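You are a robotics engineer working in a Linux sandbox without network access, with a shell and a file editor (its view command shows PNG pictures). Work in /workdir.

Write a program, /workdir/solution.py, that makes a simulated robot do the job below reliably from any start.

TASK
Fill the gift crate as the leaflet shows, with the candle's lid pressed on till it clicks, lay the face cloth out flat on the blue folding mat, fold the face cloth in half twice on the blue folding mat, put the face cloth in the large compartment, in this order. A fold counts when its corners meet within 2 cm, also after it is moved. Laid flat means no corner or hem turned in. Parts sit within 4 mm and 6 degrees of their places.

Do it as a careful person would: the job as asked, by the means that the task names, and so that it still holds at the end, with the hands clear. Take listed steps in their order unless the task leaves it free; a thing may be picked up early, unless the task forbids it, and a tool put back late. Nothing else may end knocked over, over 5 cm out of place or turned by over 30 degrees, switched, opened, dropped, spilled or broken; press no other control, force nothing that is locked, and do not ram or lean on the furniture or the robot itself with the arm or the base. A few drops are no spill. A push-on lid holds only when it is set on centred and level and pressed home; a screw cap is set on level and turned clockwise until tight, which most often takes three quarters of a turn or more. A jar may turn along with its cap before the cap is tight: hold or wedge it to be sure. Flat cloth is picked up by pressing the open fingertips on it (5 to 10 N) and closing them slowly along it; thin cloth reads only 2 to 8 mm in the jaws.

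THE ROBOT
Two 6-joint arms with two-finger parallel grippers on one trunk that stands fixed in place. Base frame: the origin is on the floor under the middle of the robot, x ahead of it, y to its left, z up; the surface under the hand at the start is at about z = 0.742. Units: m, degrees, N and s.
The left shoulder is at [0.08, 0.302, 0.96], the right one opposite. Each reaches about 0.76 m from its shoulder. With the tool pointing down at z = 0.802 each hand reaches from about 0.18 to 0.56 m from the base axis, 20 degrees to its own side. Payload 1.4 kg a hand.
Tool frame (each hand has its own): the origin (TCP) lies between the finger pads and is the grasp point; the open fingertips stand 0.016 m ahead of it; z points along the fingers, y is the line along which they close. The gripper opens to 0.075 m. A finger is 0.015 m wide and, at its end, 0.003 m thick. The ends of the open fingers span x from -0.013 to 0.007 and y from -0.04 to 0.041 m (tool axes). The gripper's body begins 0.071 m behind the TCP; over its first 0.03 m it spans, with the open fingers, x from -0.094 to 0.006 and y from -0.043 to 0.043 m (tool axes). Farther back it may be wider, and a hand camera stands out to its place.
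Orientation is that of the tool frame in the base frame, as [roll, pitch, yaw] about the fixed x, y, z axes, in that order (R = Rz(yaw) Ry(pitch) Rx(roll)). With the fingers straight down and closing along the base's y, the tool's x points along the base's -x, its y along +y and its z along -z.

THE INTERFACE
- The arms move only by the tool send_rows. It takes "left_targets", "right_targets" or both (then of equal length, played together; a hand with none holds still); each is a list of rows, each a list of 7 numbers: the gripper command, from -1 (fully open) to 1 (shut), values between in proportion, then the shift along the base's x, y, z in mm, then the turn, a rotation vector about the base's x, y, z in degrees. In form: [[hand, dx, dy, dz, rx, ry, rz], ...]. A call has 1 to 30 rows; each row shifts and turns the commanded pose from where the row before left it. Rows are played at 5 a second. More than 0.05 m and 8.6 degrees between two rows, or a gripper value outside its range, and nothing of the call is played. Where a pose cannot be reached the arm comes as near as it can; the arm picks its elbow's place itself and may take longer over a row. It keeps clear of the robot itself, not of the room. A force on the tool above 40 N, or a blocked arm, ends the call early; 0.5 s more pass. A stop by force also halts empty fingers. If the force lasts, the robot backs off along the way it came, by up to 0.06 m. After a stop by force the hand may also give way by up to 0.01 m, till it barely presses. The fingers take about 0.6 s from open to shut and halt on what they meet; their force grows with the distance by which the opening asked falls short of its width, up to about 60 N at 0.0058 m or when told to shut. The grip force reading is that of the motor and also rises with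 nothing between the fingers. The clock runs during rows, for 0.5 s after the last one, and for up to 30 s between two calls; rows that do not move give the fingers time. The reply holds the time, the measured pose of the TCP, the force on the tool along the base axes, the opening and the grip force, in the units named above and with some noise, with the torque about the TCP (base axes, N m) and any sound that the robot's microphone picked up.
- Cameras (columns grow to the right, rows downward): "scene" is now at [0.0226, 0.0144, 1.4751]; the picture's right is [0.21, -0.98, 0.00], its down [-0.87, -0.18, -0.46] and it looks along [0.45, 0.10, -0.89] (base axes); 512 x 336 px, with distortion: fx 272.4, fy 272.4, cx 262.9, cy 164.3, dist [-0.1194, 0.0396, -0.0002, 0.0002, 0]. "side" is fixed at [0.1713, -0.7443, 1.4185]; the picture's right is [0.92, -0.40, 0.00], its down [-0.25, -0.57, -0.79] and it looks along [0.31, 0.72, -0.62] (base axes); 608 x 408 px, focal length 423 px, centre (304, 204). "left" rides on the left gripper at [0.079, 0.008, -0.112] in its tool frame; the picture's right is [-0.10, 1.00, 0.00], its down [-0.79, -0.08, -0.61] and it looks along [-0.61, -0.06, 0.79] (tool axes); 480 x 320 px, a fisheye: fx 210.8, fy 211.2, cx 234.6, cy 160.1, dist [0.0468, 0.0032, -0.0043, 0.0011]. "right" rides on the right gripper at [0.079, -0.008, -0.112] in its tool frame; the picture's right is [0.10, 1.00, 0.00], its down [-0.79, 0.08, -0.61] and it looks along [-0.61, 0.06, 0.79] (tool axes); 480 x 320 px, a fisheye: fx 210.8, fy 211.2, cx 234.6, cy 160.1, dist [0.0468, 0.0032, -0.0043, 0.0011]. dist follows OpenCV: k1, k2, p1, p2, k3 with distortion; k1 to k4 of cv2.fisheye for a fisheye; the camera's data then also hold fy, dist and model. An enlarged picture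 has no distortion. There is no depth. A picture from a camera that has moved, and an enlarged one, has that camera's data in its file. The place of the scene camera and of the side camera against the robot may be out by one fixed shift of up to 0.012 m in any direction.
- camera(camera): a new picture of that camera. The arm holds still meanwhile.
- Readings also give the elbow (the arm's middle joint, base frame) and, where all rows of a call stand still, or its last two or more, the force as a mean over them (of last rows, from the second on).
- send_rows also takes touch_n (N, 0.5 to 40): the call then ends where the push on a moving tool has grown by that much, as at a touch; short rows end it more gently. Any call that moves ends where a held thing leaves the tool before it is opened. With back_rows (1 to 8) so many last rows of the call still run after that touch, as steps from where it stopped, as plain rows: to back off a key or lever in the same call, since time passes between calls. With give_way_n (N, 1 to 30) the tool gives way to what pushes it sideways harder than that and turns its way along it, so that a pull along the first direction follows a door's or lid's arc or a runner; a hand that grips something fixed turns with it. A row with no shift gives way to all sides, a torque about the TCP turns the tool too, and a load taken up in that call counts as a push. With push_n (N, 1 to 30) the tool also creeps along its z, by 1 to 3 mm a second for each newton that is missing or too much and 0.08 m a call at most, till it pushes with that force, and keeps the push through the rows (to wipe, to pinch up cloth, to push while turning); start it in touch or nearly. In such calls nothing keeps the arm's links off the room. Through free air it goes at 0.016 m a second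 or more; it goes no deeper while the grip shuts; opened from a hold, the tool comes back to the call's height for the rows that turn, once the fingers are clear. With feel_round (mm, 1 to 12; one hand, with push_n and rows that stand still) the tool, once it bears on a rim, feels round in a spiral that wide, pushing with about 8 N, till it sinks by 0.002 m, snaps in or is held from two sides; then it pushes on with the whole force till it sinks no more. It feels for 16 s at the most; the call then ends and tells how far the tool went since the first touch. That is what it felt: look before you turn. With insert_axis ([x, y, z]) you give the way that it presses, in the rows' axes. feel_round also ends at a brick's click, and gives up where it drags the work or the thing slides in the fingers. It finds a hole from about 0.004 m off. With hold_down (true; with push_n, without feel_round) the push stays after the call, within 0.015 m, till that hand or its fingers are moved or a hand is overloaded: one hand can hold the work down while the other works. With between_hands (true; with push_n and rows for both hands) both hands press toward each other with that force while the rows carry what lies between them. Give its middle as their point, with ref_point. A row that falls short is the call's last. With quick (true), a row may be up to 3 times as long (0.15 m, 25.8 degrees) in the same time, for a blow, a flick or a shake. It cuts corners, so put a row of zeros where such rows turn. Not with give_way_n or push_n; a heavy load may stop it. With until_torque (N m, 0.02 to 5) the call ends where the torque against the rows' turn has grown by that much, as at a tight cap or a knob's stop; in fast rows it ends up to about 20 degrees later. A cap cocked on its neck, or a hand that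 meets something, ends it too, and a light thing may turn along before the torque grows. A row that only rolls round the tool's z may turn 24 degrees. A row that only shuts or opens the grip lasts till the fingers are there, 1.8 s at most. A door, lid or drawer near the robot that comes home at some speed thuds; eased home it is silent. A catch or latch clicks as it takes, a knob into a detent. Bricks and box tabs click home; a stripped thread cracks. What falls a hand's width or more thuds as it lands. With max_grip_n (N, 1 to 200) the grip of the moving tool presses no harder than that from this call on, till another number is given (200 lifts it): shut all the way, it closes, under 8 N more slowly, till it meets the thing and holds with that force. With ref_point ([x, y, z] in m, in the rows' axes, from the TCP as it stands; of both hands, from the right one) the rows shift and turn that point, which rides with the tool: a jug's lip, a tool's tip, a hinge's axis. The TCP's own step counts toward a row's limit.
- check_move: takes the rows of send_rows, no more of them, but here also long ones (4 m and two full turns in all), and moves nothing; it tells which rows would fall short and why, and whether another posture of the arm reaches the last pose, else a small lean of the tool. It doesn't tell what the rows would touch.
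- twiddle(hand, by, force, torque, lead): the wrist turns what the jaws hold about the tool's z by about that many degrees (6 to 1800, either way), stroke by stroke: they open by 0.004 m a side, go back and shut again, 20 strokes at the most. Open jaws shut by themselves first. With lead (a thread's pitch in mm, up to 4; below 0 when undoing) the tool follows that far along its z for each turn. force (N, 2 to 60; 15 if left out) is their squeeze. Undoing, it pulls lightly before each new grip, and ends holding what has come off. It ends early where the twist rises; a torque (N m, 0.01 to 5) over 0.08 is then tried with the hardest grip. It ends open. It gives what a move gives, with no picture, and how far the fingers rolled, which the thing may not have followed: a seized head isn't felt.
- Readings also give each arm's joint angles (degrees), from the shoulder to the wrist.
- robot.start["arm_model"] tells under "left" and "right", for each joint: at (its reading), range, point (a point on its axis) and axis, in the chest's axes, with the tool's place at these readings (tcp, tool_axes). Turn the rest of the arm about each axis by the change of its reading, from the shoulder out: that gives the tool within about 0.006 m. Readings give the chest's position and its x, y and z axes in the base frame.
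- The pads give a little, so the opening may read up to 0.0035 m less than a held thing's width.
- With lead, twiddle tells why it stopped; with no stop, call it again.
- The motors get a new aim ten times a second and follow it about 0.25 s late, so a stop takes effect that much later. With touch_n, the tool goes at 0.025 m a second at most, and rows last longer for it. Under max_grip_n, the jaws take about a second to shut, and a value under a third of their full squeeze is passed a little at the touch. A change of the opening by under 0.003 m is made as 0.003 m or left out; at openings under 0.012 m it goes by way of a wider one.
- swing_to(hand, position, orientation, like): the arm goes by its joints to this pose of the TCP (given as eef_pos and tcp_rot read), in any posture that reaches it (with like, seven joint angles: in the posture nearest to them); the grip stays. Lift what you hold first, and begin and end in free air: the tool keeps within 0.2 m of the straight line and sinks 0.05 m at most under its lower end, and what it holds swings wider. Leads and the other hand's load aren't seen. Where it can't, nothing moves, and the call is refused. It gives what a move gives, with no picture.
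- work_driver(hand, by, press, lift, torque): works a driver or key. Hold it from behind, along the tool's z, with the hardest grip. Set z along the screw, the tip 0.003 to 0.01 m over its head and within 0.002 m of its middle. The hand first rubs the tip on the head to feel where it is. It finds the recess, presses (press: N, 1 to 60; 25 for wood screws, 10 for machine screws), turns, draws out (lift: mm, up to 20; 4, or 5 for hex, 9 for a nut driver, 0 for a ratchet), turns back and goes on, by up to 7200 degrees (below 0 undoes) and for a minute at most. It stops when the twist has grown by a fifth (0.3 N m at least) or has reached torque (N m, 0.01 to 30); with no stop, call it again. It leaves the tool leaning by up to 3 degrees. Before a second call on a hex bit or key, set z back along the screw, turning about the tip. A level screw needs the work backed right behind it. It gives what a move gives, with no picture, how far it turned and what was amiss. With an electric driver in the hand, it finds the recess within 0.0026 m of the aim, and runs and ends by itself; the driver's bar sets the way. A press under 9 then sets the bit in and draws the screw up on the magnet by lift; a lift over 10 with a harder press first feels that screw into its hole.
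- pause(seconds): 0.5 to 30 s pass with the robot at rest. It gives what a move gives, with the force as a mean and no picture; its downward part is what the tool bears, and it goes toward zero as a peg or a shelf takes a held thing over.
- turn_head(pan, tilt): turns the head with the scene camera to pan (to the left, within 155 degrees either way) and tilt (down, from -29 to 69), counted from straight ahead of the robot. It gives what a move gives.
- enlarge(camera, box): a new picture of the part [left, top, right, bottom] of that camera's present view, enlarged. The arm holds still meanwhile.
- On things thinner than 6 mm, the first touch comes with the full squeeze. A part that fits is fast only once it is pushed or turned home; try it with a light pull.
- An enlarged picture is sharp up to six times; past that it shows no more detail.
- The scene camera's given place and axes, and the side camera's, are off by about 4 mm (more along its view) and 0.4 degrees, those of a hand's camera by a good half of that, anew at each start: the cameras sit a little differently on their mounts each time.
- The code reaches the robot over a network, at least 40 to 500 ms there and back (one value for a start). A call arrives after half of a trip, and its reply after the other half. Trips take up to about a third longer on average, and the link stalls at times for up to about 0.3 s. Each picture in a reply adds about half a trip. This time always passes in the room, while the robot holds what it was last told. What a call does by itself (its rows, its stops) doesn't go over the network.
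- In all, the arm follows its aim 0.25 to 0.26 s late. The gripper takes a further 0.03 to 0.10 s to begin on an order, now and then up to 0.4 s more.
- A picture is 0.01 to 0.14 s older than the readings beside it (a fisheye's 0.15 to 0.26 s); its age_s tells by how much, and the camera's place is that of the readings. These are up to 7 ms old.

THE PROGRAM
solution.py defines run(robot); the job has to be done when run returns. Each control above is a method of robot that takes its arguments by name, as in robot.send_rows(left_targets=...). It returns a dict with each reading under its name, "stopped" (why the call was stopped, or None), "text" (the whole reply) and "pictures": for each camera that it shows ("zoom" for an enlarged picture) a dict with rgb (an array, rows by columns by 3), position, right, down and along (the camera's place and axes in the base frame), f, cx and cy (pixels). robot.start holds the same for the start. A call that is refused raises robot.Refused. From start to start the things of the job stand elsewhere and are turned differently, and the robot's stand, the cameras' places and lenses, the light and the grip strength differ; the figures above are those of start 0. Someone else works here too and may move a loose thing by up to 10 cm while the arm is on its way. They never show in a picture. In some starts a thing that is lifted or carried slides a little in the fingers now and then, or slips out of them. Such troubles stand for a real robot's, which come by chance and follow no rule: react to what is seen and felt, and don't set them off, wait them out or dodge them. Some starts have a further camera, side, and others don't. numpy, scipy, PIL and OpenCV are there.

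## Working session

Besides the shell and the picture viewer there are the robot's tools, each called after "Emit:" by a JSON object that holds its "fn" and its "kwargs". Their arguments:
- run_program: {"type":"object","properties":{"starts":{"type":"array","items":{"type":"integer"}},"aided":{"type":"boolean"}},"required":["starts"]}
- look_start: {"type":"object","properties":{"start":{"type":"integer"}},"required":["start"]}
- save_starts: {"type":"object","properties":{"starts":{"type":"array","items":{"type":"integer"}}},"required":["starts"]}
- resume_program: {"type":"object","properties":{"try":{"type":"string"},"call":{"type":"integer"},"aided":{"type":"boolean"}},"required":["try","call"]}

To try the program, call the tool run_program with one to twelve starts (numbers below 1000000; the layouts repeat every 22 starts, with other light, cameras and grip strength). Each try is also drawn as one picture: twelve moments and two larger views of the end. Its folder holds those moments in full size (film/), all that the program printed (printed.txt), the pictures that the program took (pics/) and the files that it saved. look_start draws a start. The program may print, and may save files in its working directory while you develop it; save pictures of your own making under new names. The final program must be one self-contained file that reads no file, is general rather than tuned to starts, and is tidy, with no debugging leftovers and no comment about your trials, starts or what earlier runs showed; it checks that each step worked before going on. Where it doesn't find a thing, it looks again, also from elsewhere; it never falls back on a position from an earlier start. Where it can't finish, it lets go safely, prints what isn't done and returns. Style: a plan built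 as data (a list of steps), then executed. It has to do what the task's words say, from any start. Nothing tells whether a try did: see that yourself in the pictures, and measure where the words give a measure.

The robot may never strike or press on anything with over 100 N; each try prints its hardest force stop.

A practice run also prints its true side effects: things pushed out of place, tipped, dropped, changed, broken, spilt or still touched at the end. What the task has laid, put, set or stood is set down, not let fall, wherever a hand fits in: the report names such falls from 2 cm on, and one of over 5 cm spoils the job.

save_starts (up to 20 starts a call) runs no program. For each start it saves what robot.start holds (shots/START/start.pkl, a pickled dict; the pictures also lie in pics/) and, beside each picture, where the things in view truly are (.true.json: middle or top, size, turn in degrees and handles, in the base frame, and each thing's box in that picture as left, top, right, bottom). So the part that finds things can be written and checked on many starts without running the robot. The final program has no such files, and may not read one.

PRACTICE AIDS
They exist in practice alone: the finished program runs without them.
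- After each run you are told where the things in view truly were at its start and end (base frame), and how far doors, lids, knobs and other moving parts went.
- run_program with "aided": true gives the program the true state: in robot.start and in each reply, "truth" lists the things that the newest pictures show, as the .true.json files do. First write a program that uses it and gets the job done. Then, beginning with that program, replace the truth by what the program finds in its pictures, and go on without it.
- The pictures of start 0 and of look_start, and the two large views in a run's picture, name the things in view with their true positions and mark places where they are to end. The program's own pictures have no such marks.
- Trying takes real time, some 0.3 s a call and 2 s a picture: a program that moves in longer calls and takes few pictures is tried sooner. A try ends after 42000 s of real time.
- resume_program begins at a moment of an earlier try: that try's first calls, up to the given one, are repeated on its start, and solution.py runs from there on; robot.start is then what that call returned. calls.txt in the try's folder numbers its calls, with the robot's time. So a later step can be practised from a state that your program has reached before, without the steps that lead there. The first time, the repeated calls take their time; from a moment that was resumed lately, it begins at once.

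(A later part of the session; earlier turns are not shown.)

```bash
cd /workdir && wc src/*.py && cat src/i_cloth.py
```

```text
   211    881   7479 src/a_geom.py
   242   1245  10634 src/b_view.py
   376   2610  20221 src/c_parts.py
   248   1286  11874 src/d_rig.py
   375   2858  20490 src/e_plan.py
   178   1038   9223 src/f_bench.py
   399   2508  22132 src/g_crate.py
   134    977   7989 src/h_outline.py
   505   3264  26419 src/i_cloth.py
    51    257   2140 src/j_main.py
  2719  16924 138601 total


# ---------------------------------------------------------------- handling the cloth

HOVER = 0.07
PINCH_FORCE = 8
RELEASE_WIDTH = 0.046
TURNS = (0, -15, 15, -30, 30, -45, 45)
FOLD_ERROR = 0.019

# the arc of a fold of so many layers: share of the way, and height
ARCS = {1: ((0.05, 0.03), (0.22, 0.07), (0.5, 0.087), (0.72, 0.064), (0.86, 0.042), (0.95, 0.026), (1, 0.014)),
        2: ((0.05, 0.03), (0.21, 0.08), (0.47, 0.105), (0.68, 0.095), (0.85, 0.075), (0.936, 0.056), (0.976, 0.038), (1, 0.021))}


@dataclass
class Nip:
    """A pinch: where the outer finger meets the cloth's edge, the way into the cloth, and how much of it is gathered.

    The inner finger stays on its spot, the anchor, while the outer one pushes the edge up into a ridge against it.
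    """
    edge: np.ndarray
    inward: np.ndarray
    bite: float
    layers: int = 1

    def __post_init__(self):
        self.thickness = self.layers * CLOTH_THICKNESS
        self.width = self.bite + 0.008
        self.anchor = at_height(self.edge + self.bite * self.inward, MAT_Z)
        self.facing = bearing(-self.inward)
        self.lean = -np.degrees(np.arcsin(self.thickness / self.width))
        self.station = Station(self.anchor - self.width / 2 * self.inward, self.facing, self.lean, (9, 0), self.width)
        self.closing = self.inward * (self.width / 2 - min(self.thickness, 0.011))
        self.least, self.most = {1: 0.001, 2: 0.0032, 4: 0.0069}[self.layers], FULL_OPENING
        self.exact = self.layers < 4

    def stroke(self, points, facing, lean, give=45, haste=1.0):
        """Stations from this pinch through the points, turning on the way to the facing and the lean."""
        way = np.cumsum(norm(np.diff([self.anchor] + points, axis=0)))
        return [self.station] + [Station(point, self.facing + min(1, 2 * share) * wrap(facing - self.facing),
                                         self.lean + min(1, haste * share) * (lean - self.lean), (30 / self.layers, give))
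                                 for point, share in zip(points, way / way[-1])]


class Ridge(Nip):
    """A pinch with both fingers on the cloth, which meet at the anchor and raise a ridge in its upper layers."""

    def __post_init__(self):
        super().__post_init__()
        self.width, self.lean, self.closing, self.exact = 0.032, 0.0, 0 * UP, False
        self.anchor = at_height(self.anchor, self.edge[2] - CLOTH_THICKNESS / 2)
        self.station = Station(self.anchor, self.facing, 0.0, (9, 0), self.width)
        self.most = 0.0058


def corner_nip(corner, turn, bite=0.036, kind=Nip, layers=1):
    """A pinch on the corner that closes along its diagonal, or turned from that by up to 45 degrees."""
    hem = about(UP, 135 * np.sign(turn)) @ corner.outward
    return kind(corner.point + bite * abs(turn) / 81 * hem, about(UP, turn) @ -corner.outward, bite * (1 - abs(turn) / 270), layers)


def side_nip(outline, hand, distance, bite, layers):
    """A pinch on the left or right edge of the folded cloth, at that distance from its far end."""
    quad = outline.quad()
    far = quad["far", hand].point
    along = unit(far - quad["near", hand].point)
    return Nip(outline.nearest(far - distance * along), SIDE[hand] * np.cross(along, UP), bite, layers)


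def folding(nip, onto, lean, lead, drag=0 * UP):
    """Stations that carry the pinched edge over in an arc and lay it on the one opposite, with a lead for what springs back.

    The whole cloth may first be dragged some way.
    """
    arc = ((0, 0.012),) * bool(drag.any()) + ARCS[nip.layers]
    points = [nip.anchor + drag + share * (onto.anchor + lead - nip.anchor) + height * UP for share, height in arc]
    return nip.stroke(points, bearing(onto.inward), lean, 30, 1.4)


@dataclass
class Stroke:
    """What one hand does with the cloth: its pinch, the same pinch where the edge is to lie, and its poses on the way there.

    After that it opens and draws off. The cloth comes along by the drag before it is folded.
    """
    cost: float
    arm: Arm
    nip: Nip
    onto: Nip
    poses: list
    after: list
    drag: np.ndarray

    def shift(self, offset):
        self.poses, self.after = ([pose.shifted(offset) for pose in poses] for poses in (self.poses, self.after))


def feasible(strokes):
    return max((stroke.cost for stroke in strokes), default=np.inf) < np.inf


def cheapest(strokes):
    """The cheapest of the strokes, or the first that is easy."""
    best = None
    for stroke in strokes:
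        best = stroke if best is None or stroke.cost < best.cost else best
        if best.cost < 1.2:
            break
    return best


def hand_gap(strokes):
    """How near the two hands come to each other, as the robot reckons it."""
    return hand_gaps({s.arm.hand: stack([s.arm.chain.forward(s.arm.joints_for(pose)[0]) for pose in s.poses]) for s in strokes}).min()


def both_hands(stroke):
    """Of the strokes that each hand can make with its pinch turned this way or that, the cheapest two that leave room."""
    stroke = cache(stroke)
    best = [cheapest(stroke(hand, turn) for turn in TURNS[:5]) for hand in HANDS]
    if not feasible(best) or hand_gap(best) > 0.037:
        return best
    pairs = filter(feasible, product(*([stroke(hand, turn) for turn in TURNS] for hand in HANDS)))
    return next((pair for pair in sorted(pairs, key=lambda pair: pair[0].cost + pair[1].cost) if hand_gap(pair) > 0.045), [])


class Folder:
    """Spreads, folds and stows the face cloth."""

    def __init__(self, bench):
        self.bench, self.rig, self.arms = bench, bench.rig, bench.arms
        self.crate = bench.parts["crate"]
        self.outline, self.near_misses, self.balked = None, 0, False

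    def spread(self):
        self.look(1)
        self.near_misses = 0
        for bite in (0.036, 0.05, 0.064):
            if self.lies_in(2):
                self.rework(self.by_top_corners(bite))
        for _ in range(4):
            if self.lay_out():
                return
            self.shake_out()
        raise Failed("the face cloth does not come out flat")

    def lay_out(self):
        """Lays the cloth out by the ends of a hem for as long as that opens it; returns whether it has come out flat."""
        for _ in range(6):
            if self.lies_in(1) and feasible(self.first_fold()):
                return True
            self.near_misses += self.outline.openness > 0.9
            strokes = [] if self.is_stowed() or self.lies_in(4) else self.by_tip() or self.by_two_corners()
            if not feasible(strokes) or self.rework(strokes) and len(strokes) == 2 and self.outline.openness < 0.6:
                break
        return self.lies_in(1)

    def shake_out(self):
        """Opens a cloth that shows no hem.

        Trailed by a corner, it ends in the opposite one. Laid down by these two, it makes a triangle with the others at its tip.
        """
        for kind in (Ridge, Nip, Nip):
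            self.rework(self.by_one_corner(kind))
            if self.outline.longest_way()[1] > 1.2 * CLOTH_SIDE:
                break
        if self.outline.longest_way()[1] > 1.1 * CLOTH_SIDE and not self.by_tip():
            self.rework(self.by_diagonal())

    def rework(self, strokes):
        """Carries the strokes out if there is a way, and looks again; returns whether they went through."""
        done = feasible(strokes) and self.perform(strokes)
        self.look(1)
        return done

    def fold(self, layers):
        """Folds the cloth, which lies in so many layers, in half."""
        for _ in range(4):
            self.perform(self.first_fold() if layers == 1 else self.second_fold(), onto_itself=True)
            self.look(2 * layers)
            if self.is_folded(2 * layers):
                return
            if not self.is_folded(layers):
                break
        raise Failed("the corners of the face cloth do not meet")

    def stow(self):
        for _ in range(4):
            self.perform(self.stowing())
            self.look(4)
            if self.is_stowed() and self.outline.fold_error(4) < FOLD_ERROR + 0.003:
                return
            if not self.lies_in(4):
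                break
        raise Failed("the face cloth does not lie folded in the large compartment")

    def look(self, layers):
        """Takes the cloth's outline from the head, with the hands out of the way."""
        self.bench.fixtures["heap"].pose = None
        self.bench.find(self.crate)
        z = MAT_Z + layers * CLOTH_THICKNESS / 2
        for pan in (0, 35, -35):
            try:
                view = self.rig.turn_head(pan, HEAD_TILT) if pan else self.rig.look("scene")
                places = view.on_plane(np.dstack(np.indices(view.size[::-1])[::-1]), z)
                rough = Outline(view, z, view.mask("cloth") & (norm(places - self.bench.mat.p) < 0.75))
                self.outline = Outline(self.rig.look("scene", rough.points, 0.03), z)
                return
            except Failed:
                continue
            finally:
                if pan:
                    self.rig.turn_head(0, HEAD_TILT)
        raise Failed("the face cloth is not to be seen")

    def lies_in(self, layers):
        """Whether the cloth lies on the mat in so many flat layers. Each lay leaves its corners a little more pleated."""
        outline, corners = self.outline, self.outline.quad().values()
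        beyond = (np.abs(self.bench.mat.local(outline.points)[:, :2]) - MAT_HALF).max()
        if layers == 1:
            return (outline.measures(1, 1, 0.022) and beyond < 0.003 and outline.top().openness > outline.openness - 0.06
                    and max(corner.flaw for corner in corners) < 2.5 + 0.5 * min(self.near_misses, 3))
        return beyond < 0.05 and (outline.measures(0.5, 1, 0.024) if layers == 2 else outline.measures(0.52, 0.52, 0.03))

    def is_folded(self, layers):
        return self.lies_in(layers) and (layers == 1 or self.outline.fold_error(layers) < FOLD_ERROR)

    def is_stowed(self):
        beyond = np.abs(self.crate.pose.local(self.outline.points)[:, :2] - COMPARTMENT[:2]).max()
        return beyond < 0.115 and 0.17 < self.outline.openness < 0.33

    def by_two_corners(self):
        """The strokes that lay the cloth out by two corners, or first bring one of these within reach."""
        for corners, over in self.hems():
            strokes = both_hands(partial(self.laying, corners, over, ()))
            if not strokes:
                continue
            worst = max(strokes, key=lambda stroke: stroke.cost)
            side, base, corner = SIDE[worst.arm.hand], worst.arm.chain.base, corners[worst.arm.hand]
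            x = np.clip(corner.point[0], 0.3, 0.42)
            spot = np.array([x, base[1] - side * np.sqrt(0.48 ** 2 - (x - base[0]) ** 2), MAT_Z])
            astray = (corner.point - spot)[1] * side < 0.02 and norm(corner.point - spot) > 0.02
            if worst.cost > 2.2 and astray and self.outline.openness < 0.75:
                stroke = self.trailing(corner, [(corner.point + spot) / 2 + 0.02 * UP, spot + 0.007 * UP])
                if stroke.cost < np.inf:
                    return [stroke]
            if worst.cost < np.inf:
                return strokes
        return []

    def by_top_corners(self, bite):
        """The strokes that undo the first fold. Their pinches keep off the lower layer's edge, which would come along."""
        quad = self.outline.top().quad()
        overhang = max(2 * norm(quad["near", hand].point - quad["far", hand].point) + 0.01 - CLOTH_SIDE for hand in HANDS)
        corners = {hand: quad["near", hand] for hand in HANDS}
        return both_hands(partial(self.laying, corners, True, HANDS, bite=bite + np.clip(0.7 * overhang, 0, 0.016)))

    def by_one_corner(self, kind):
        """The stroke that hangs the cloth from one corner and trails it from the left toward the crate, as far as it can."""
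        outline, mat = self.outline.top() if kind is Ridge else self.outline, self.bench.mat
        corners = sorted(outline.corners, key=lambda corner: min(corner.flaw, 4) - 20 * corner.point @ direction(115))
        last = -0.09 - mat.p[1] / 2
        ways = (list(mat([(-0.05, last + length, 0.37), (-0.05, last + 0.45 * length, 0.13), (-0.05, last, 0.007)]))
                for length in (0.42, 0.25, 0.1))
        strokes = (self.trailing(corner, [at_height(corner.point, MAT_Z + 0.15)] + way, kind) for way in ways for corner in corners[:2])
        return next(([stroke] for stroke in strokes if stroke.cost < np.inf), [])

    def by_diagonal(self):
        """The strokes that lift the cloth by its two ends and draw it over the mat, with the other corners trailing."""
        way, length = self.outline.longest_way()

        def stroke(hand, turn):
            side = SIDE[hand]
            nip, y = corner_nip(self.outline.outermost(side * way), turn), 0.05 + side * (length / 2 - 0.036)
            lay = list(self.bench.mat([(x, y, z) for x, z in ((-0.13, 0.29), (-0.15, 0.25), (-0.08, 0.17), (0.02, 0.06), (0.07, 0.011))]))
            return self.plan(hand, nip, nip.stroke([nip.anchor + 0.04 * UP] + lay, 90 * side + turn, 0), cost=abs(turn) / 30)

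        return both_hands(stroke)

    def by_tip(self):
        """The strokes that lay a triangle out by the upper corner at its tip and by one of its ends."""
        triangle = self.outline.triangle()
        hems = [(triangle[1:], "left"), (triangle[:2], "right")] if triangle else []
        for (left, right), on_top in hems:
            gap = left.point - right.point
            over = np.cross(gap, self.outline.middle - right.point)[2] < 0
            strokes = both_hands(partial(self.laying, {"left": left, "right": right}, over, [on_top])) if gap[1] > 0.12 else []
            if feasible(strokes):
                return strokes
        return []

    def hems(self):
        """Pairs of sharp corners that may be the ends of one hem, best first.

        Each comes as a corner for each hand, and whether the cloth turns over when it is laid out by them.
        """
        corners, hems = self.outline.corners, []
        for i, first in enumerate(corners):
            between = np.inf
            for second in corners[i + 1:] + corners[:i]:
                flaw, gap = max(first.flaw, second.flaw), second.point - first.point
                if (flaw < min(2.5, between - 0.3) and 0.13 < norm(gap) < 1.07 * CLOTH_SIDE and abs(gap[1]) > 0.08
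                        and np.cross(gap, self.outline.middle - first.point)[2] > 0):
                    over = gap[1] < 0
                    # what a fold or a lay has left undone has its free corners at the near end
                    rank = first.flaw + second.flaw - 3 * abs(gap[1]) + over * (0.4 if self.outline.openness > 0.9 else -0.4)
                    hems.append((rank, dict(zip(HANDS, (first, second) if over else (second, first))), over))
                between = min(between, second.flaw)
        hems = [hem[1:] for hem in sorted(hems, key=lambda hem: hem[0])[:3]]
        if self.outline.openness > 0.8:
            hems += [({hand: self.outline.quad()[end, hand] for hand in HANDS}, end == "near") for end in ENDS]
        return hems

    def plan(self, hand, nip, stations, onto=None, cost=0.0, drag=0 * UP):
        last, outward = stations[-1], -onto.inward if onto else 0 * UP
        after = [replace(last, point=last.point + off, width=RELEASE_WIDTH) for off in (0, 0.02 * outward + 0.015 * UP)]
        effort, poses = plan_stroke(self.arms[hand], stations + after, self.bench.things())
        return Stroke(cost + effort, self.arms[hand], nip, onto, poses[:len(stations)], poses[len(stations):], drag)

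    def laying(self, corners, over, on_top, hand, turn, bite=0.036):
        """The stroke that hangs the cloth from a hand's corner over the mat's near edge and draws it to the far one.

        The hands listed in `on_top` take their corner off other layers.
        """
        mat, side = self.bench.mat, SIDE[hand]
        far = CLOTH_SIDE / 2 + 0.002 - 0.012 * over - 0.16 * max(0, mat.p[0] - self.arms["right"].errors[9] - 0.44)
        place = Corner(mat((far, side * (CLOTH_SIDE / 2 + 0.006) - 0.004, 0)), mat.R @ unit((1, side, 0)), 0)
        nip, end = corner_nip(corners[hand], turn, bite, Ridge if hand in on_top else Nip), corner_nip(place, -turn if over else turn, bite)
        x, y, _ = mat.local(end.anchor)
        lay = list(mat([(-0.13, y, 0.3), (-0.17, y, 0.29), (-0.165, y, 0.25), (-0.11, y, 0.19),
                        (0, y, 0.1), (x - 0.03, y, 0.035), (x, y, CLOTH_THICKNESS + 0.007)]))
        lift = [nip.anchor + 0.04 * UP, at_height(0.6 * nip.anchor + 0.4 * lay[0], MAT_Z + 0.2)]
        return self.plan(hand, nip, nip.stroke(lift + lay, end.facing + 180 * over, 30 * over), end, abs(turn) / 15)

    def trailing(self, corner, points, kind=Nip):
        """The stroke of either hand that lifts the corner and trails it through the points."""
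        way = unit(at_height(points[-1] - points[-2], 0))

        def stroke(hand, turn):
            nip = corner_nip(corner, turn, kind=kind)
            facing = nip.facing + np.clip(wrap(bearing(way) + turn - nip.facing), -45, 45)
            return self.plan(hand, nip, nip.stroke([nip.anchor + 0.02 * UP] + points, facing, 0), cost=abs(turn) / 45)

        return cheapest(stroke(hand, turn) for turn in TURNS for hand in HANDS)

    def first_fold(self):
        """The strokes that lay the far corners on the near ones, after drawing these far enough from the trunk for a hand.

        They aim a little to the left, since the second fold pushes its inner layer out. They stop short if the pinches
        are askew, since the hem then curls under and unrolls when it is let go.
        """
        quad = self.outline.quad()
        lacking = np.clip(TRUNK_X + self.arms["right"].errors[9] + 0.145 - quad["near", "left"].point[0], 0, 0.11)

        def stroke(drag, short, hand, turn):
            nip, onto = corner_nip(quad["far", hand], turn, 0.019), corner_nip(quad["near", hand], -turn, 0.019)
            lead = (short - 0.013 - 0.004 * SIDE[hand], 0.0068 + 0.0008 * SIDE[hand], 0)
            return self.plan(hand, nip, folding(nip, onto, 30, lead, drag), onto, abs(turn) / 10, drag)

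        for drag in (lacking * EX, lacking / 2 * EX, 0 * EX):
            strokes = both_hands(partial(stroke, drag, 0.0))
            if feasible(strokes) or not drag.any():
                break
        askew = sum(abs(wrap(s.nip.facing - bearing(quad["far", s.arm.hand].outward))) for s in strokes)
        return both_hands(partial(stroke, drag, 0.0005 * min(askew, 30))) if askew > 1 else strokes

    def second_fold(self):
        """The stroke that lays the right end on the left one. It is the high part of its arc that decides where the crease forms."""
        onto, nip = (side_nip(self.outline, hand, 0.084, 0.025, 2) for hand in HANDS)

        def stroke(hand, tilt):
            arc = folding(nip, onto, 40, (0.003 + 0.004 * SIDE[hand], 0.0062, 0))
            stations = [replace(station, tilt=(tilt, 12)) for station in arc]
            return self.plan(hand, nip, stations, onto, ((tilt - 17) / 35) ** 2 + 0.5 * (hand == "right"))

        return [min((stroke(hand, tilt) for hand in HANDS for tilt in (17, 25, 32, 40)), key=lambda stroke: stroke.cost)]

    def stowing(self):
        """The stroke that holds the four corners together, hangs the cloth into the large compartment and draws it flat."""
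        crate, corner = self.crate.pose, self.outline.quad()["near", "left"]
        slope = ((-0.053, 0.2), (-0.053, 0.155), (-0.028, 0.1), (0.007, 0.057), (0.029, 0.04), (0.033, 0.027))
        lay = list(crate([COMPARTMENT + (0.003 - out, 0.003 + out, z) for out, z in slope]))

        def stroke(hand, turn):
            nip = corner_nip(corner, turn, 0.056, layers=4)
            lift = [nip.anchor + 0.05 * UP, nip.anchor + 0.2 * UP + 0.08 * nip.inward, at_height((nip.anchor + lay[0]) / 2, MAT_Z + 0.235)]
            return self.plan(hand, nip, nip.stroke(lift + lay, crate.yaw + 137 + turn, 0, 25), cost=abs(turn) / 5)

        return [cheapest(stroke(hand, turn) for turn in TURNS[:6] for hand in HANDS[::-1])]

    def perform(self, strokes, onto_itself=False):
        """Carries the strokes out as far as they go and leaves the hands clear; returns whether they went through."""
        if not feasible(strokes):
            raise Failed("there is no way to take the face cloth as it lies")
        try:
            self.pinch(strokes)
            self.carry(strokes, onto_itself)
            if onto_itself:
                self.line_up(strokes)
            self.let_go(strokes)
            return True
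        except Failed as failure:
            print(f"face cloth: {failure}")
            return False
        finally:
            self.free_hands()

    def pinch(self, strokes):
        """Finds the edge anew from each hand, presses the open fingertips on it and closes them slowly.

        Right after a pinch that was given up, it goes by the head's new look alone if need be, and takes spare layers too.
        """
        rig, picky, self.balked = self.rig, not self.balked, True
        self.bench.travel({s.arm.hand: s.poses[0].raised(HOVER) for s in strokes},
                          {s.arm.hand: s.nip.width for s in strokes}, ease=4)
        tools = {}
        for s in strokes:
            rig.come_to_rest(s.arm)
            stretch = self.outline.stretch(s.nip.edge, s.nip.inward, 0.045)
            shift = self.outline.shift_in(rig.look(s.arm.hand), stretch, 0.012 if s.nip.exact else 0.02)
            if shift is None and picky:
                raise Failed("it is no longer where it was")
            tools[s.arm.hand] = s.poses[0] if shift is None else s.poses[0].shifted(shift * s.nip.exact)
        self.bear_down(tools)
        shut = {s.arm.hand: s.arm.aim.shifted(s.nip.closing) for s in strokes}
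        felt = [np.clip(s.arm.pose(TIP)[2] - s.poses[0](TIP)[2], -0.004, 0.004) for s in strokes]
        if rig.move(shut, rows=6, widths=dict.fromkeys(shut, 0.0), rest=1):
            rig.grip(dict.fromkeys(shut, 0.0))
        if not all(s.nip.least < s.arm.opening < (s.nip.most if picky else FULL_OPENING) for s in strokes):
            rig.move({hand: tool.raised(0.005) for hand, tool in tools.items()}, rows=3,
                     widths={s.arm.hand: s.nip.width for s in strokes})
            raise Failed("the jaws did not get the layers that they should")
        self.balked = False
        for s, height in zip(strokes, felt):
            s.shift(height * UP)
            s.poses[0] = s.arm.pose.raised(0.005)

    def bear_down(self, tools):
        """Lowers the open fingertips to these poses, and on till they press.

        An arm is stiffer the nearer its hand is. Each step ends downward, so that the joints' friction stays the same.
        """
        arms = {hand: self.arms[hand] for hand in tools}
        idle = {hand: arm.force[2] for hand, arm in arms.items()}
        give = {hand: norm((tools[hand].p - arm.chain.base)[:2]) ** 2 / 300 for hand, arm in arms.items()}
        ways = {hand: [tool.raised(0.015), tool.raised(0.003 + 0.018 * abs(tool.R[2, 1]) - PINCH_FORCE * give[hand])]
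                for hand, tool in tools.items()}
        if self.rig.move(ways, 0.1, 2, rest=2, max_grip_n=200):
            raise Failed("a hand was stopped on its way to it")
        for _ in range(4):
            missing = {hand: PINCH_FORCE + idle[hand] - arm.force[2] for hand, arm in arms.items()}
            rises = {hand: np.clip(-lack * give[hand], -0.006, 0.004) for hand, lack in missing.items() if not -4.5 < lack < 2.5}
            if not rises:
                break
            self.rig.move({hand: [arms[hand].aim.raised(rise + extra * (rise > 0)) for extra in (0.004, 0)]
                           for hand, rise in rises.items()}, rest=2)

    def carry(self, strokes, onto_itself):
        """Takes the hands through their poses.

        If the cloth slips from one of them, the other still lays it down; a fold that is not nearly done it takes back.
        """
        stopped = self.rig.move({s.arm.hand: s.poses[1:len(s.poses) - 2 * s.nip.layers * onto_itself] for s in strokes}, 0.15, ease=3)
        if not stopped:
            return
        self.rig.call("pause", seconds=0.5)
        if any(s.arm.opening > 0.001 for s in strokes):
            reached = np.argmin([norm(pose.p - strokes[0].arm.pose.p) for pose in strokes[0].poses[:-1]])
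            back = onto_itself and reached < len(strokes[0].poses) - 4
            self.rig.move({s.arm.hand: s.poses[reached::-1] if back else s.poses[reached + 1:] for s in strokes}, 0.15, ease=2)
        raise Failed(stopped)

    def line_up(self, strokes):
        """Lays the corners where the hands now see the lower ones, which the pinch and the carrying have shifted."""
        self.rig.call("pause", seconds=0.5)
        for s in strokes:
            stretch = self.outline.stretch(s.onto.edge, s.onto.inward, 0.028)
            shift = self.outline.shift_in(self.rig.look(s.arm.hand), stretch, 0.024, s.drag)
            if shift is not None:
                s.shift(shift)
        self.rig.move({s.arm.hand: s.poses[-2 * s.nip.layers:] for s in strokes}, 0.08, ease=3)

    def let_go(self, strokes):
        opened, off = ({s.arm.hand: s.after[i] for s in strokes} for i in (0, 1))
        self.rig.move(opened, rows=3, rest=3, widths=dict.fromkeys(opened, RELEASE_WIDTH))
        self.rig.move({hand: [pose, pose.raised(0.035)] for hand, pose in off.items()}, 0.08)

    def free_hands(self):
        """Lowers what cloth is still held, opens the jaws and lifts the hands clear."""
        rig = self.rig
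        holding = {hand: arm.aim.at_height(MAT_Z + 0.07) for hand, arm in self.arms.items()
                   if arm.width == 0 and arm.opening > 0.001 and arm.pose.p[2] > MAT_Z + 0.09}
        if holding:
            rig.move(holding, 0.12)
        shut = {hand: RELEASE_WIDTH for hand, arm in self.arms.items() if arm.width == 0}
        if shut:
            rig.grip(shut)
        low = {hand: arm.aim.at_height(MAT_Z + 0.11) for hand, arm in self.arms.items() if arm.aim.p[2] < MAT_Z + 0.1}
        if len(low) == 2:
            low["left"] = low["left"].shifted(0.05 * EY)
        if low:
            rig.move(low, 0.15)
        for arm in self.arms.values():
            rig.take_bearings(arm)
```

```bash
cd /workdir; ls runs | tail -15; cat dev/x.py | head -80
```

```text
040_start528
041_start526
042_start510
043_start529
043_start530
043_start531
043_start532
043_start533
043_start534
043_start535
043_start536
043_start537
043_start538
043_start539
043_start540
from clothlog import *
def whole(rec,seconds=900,troubles=9,keep=None,extra=None):
    b=begin(rec,seconds,troubles); say=log_cloth(rec,b,False); B=S.Bench; w=rec.wrap
    if extra: extra(rec,b,say)
    for n in('spread','fold','stow'): w(S.Folder,n,pre=lambda f,*a,n=n:(rec.log(n.upper(),*a),save_state(rec,b)))
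    for n in('by_two_corners','by_top_corners','by_one_corner','by_diagonal','by_tip'): w(S.Folder,n,pre=lambda f,*a,n=n:rec.log(' ',n,*[getattr(k,'__name__',k) for k in a],'len %.0f'%(1000*f.outline.longest_way()[1])))
    w(S.Outline,'fold_error',post=lambda r,*a:rec.log('  fold_error %.1f'%(1000*r)))
    w(S.Packer,'pack',pre=lambda k,n:save_state(rec,b))
    def once(r): S.Bench=B; return b
    if keep:
        mp=S.make_plan; S.make_plan=lambda *a:[mp(*a)[i] for i in keep]
    S.Bench=once; S.run(rec)
CLOTH=(0,1,11,12,13,14)
def extra(rec,b,say):
    force={'f2':START%3!=0,'st':True}; fe=S.Outline.fold_error; F=S.Folder; fo,st=F.fold,F.stow; now=['']
    def err(o,L):
        e=fe(o,L)
        if L==4 and force.get(now[0]): force[now[0]]=False; rec.log('  FORCED'); return .05
        return e
    S.Outline.fold_error=err
    F.fold=lambda f,L:(now.__setitem__(0,'f%d'%L),fo(f,L)); F.stow=lambda f:(now.__setitem__(0,'st'),st(f))
@trial
def run(rec):
    whole(rec,1500,12)
```

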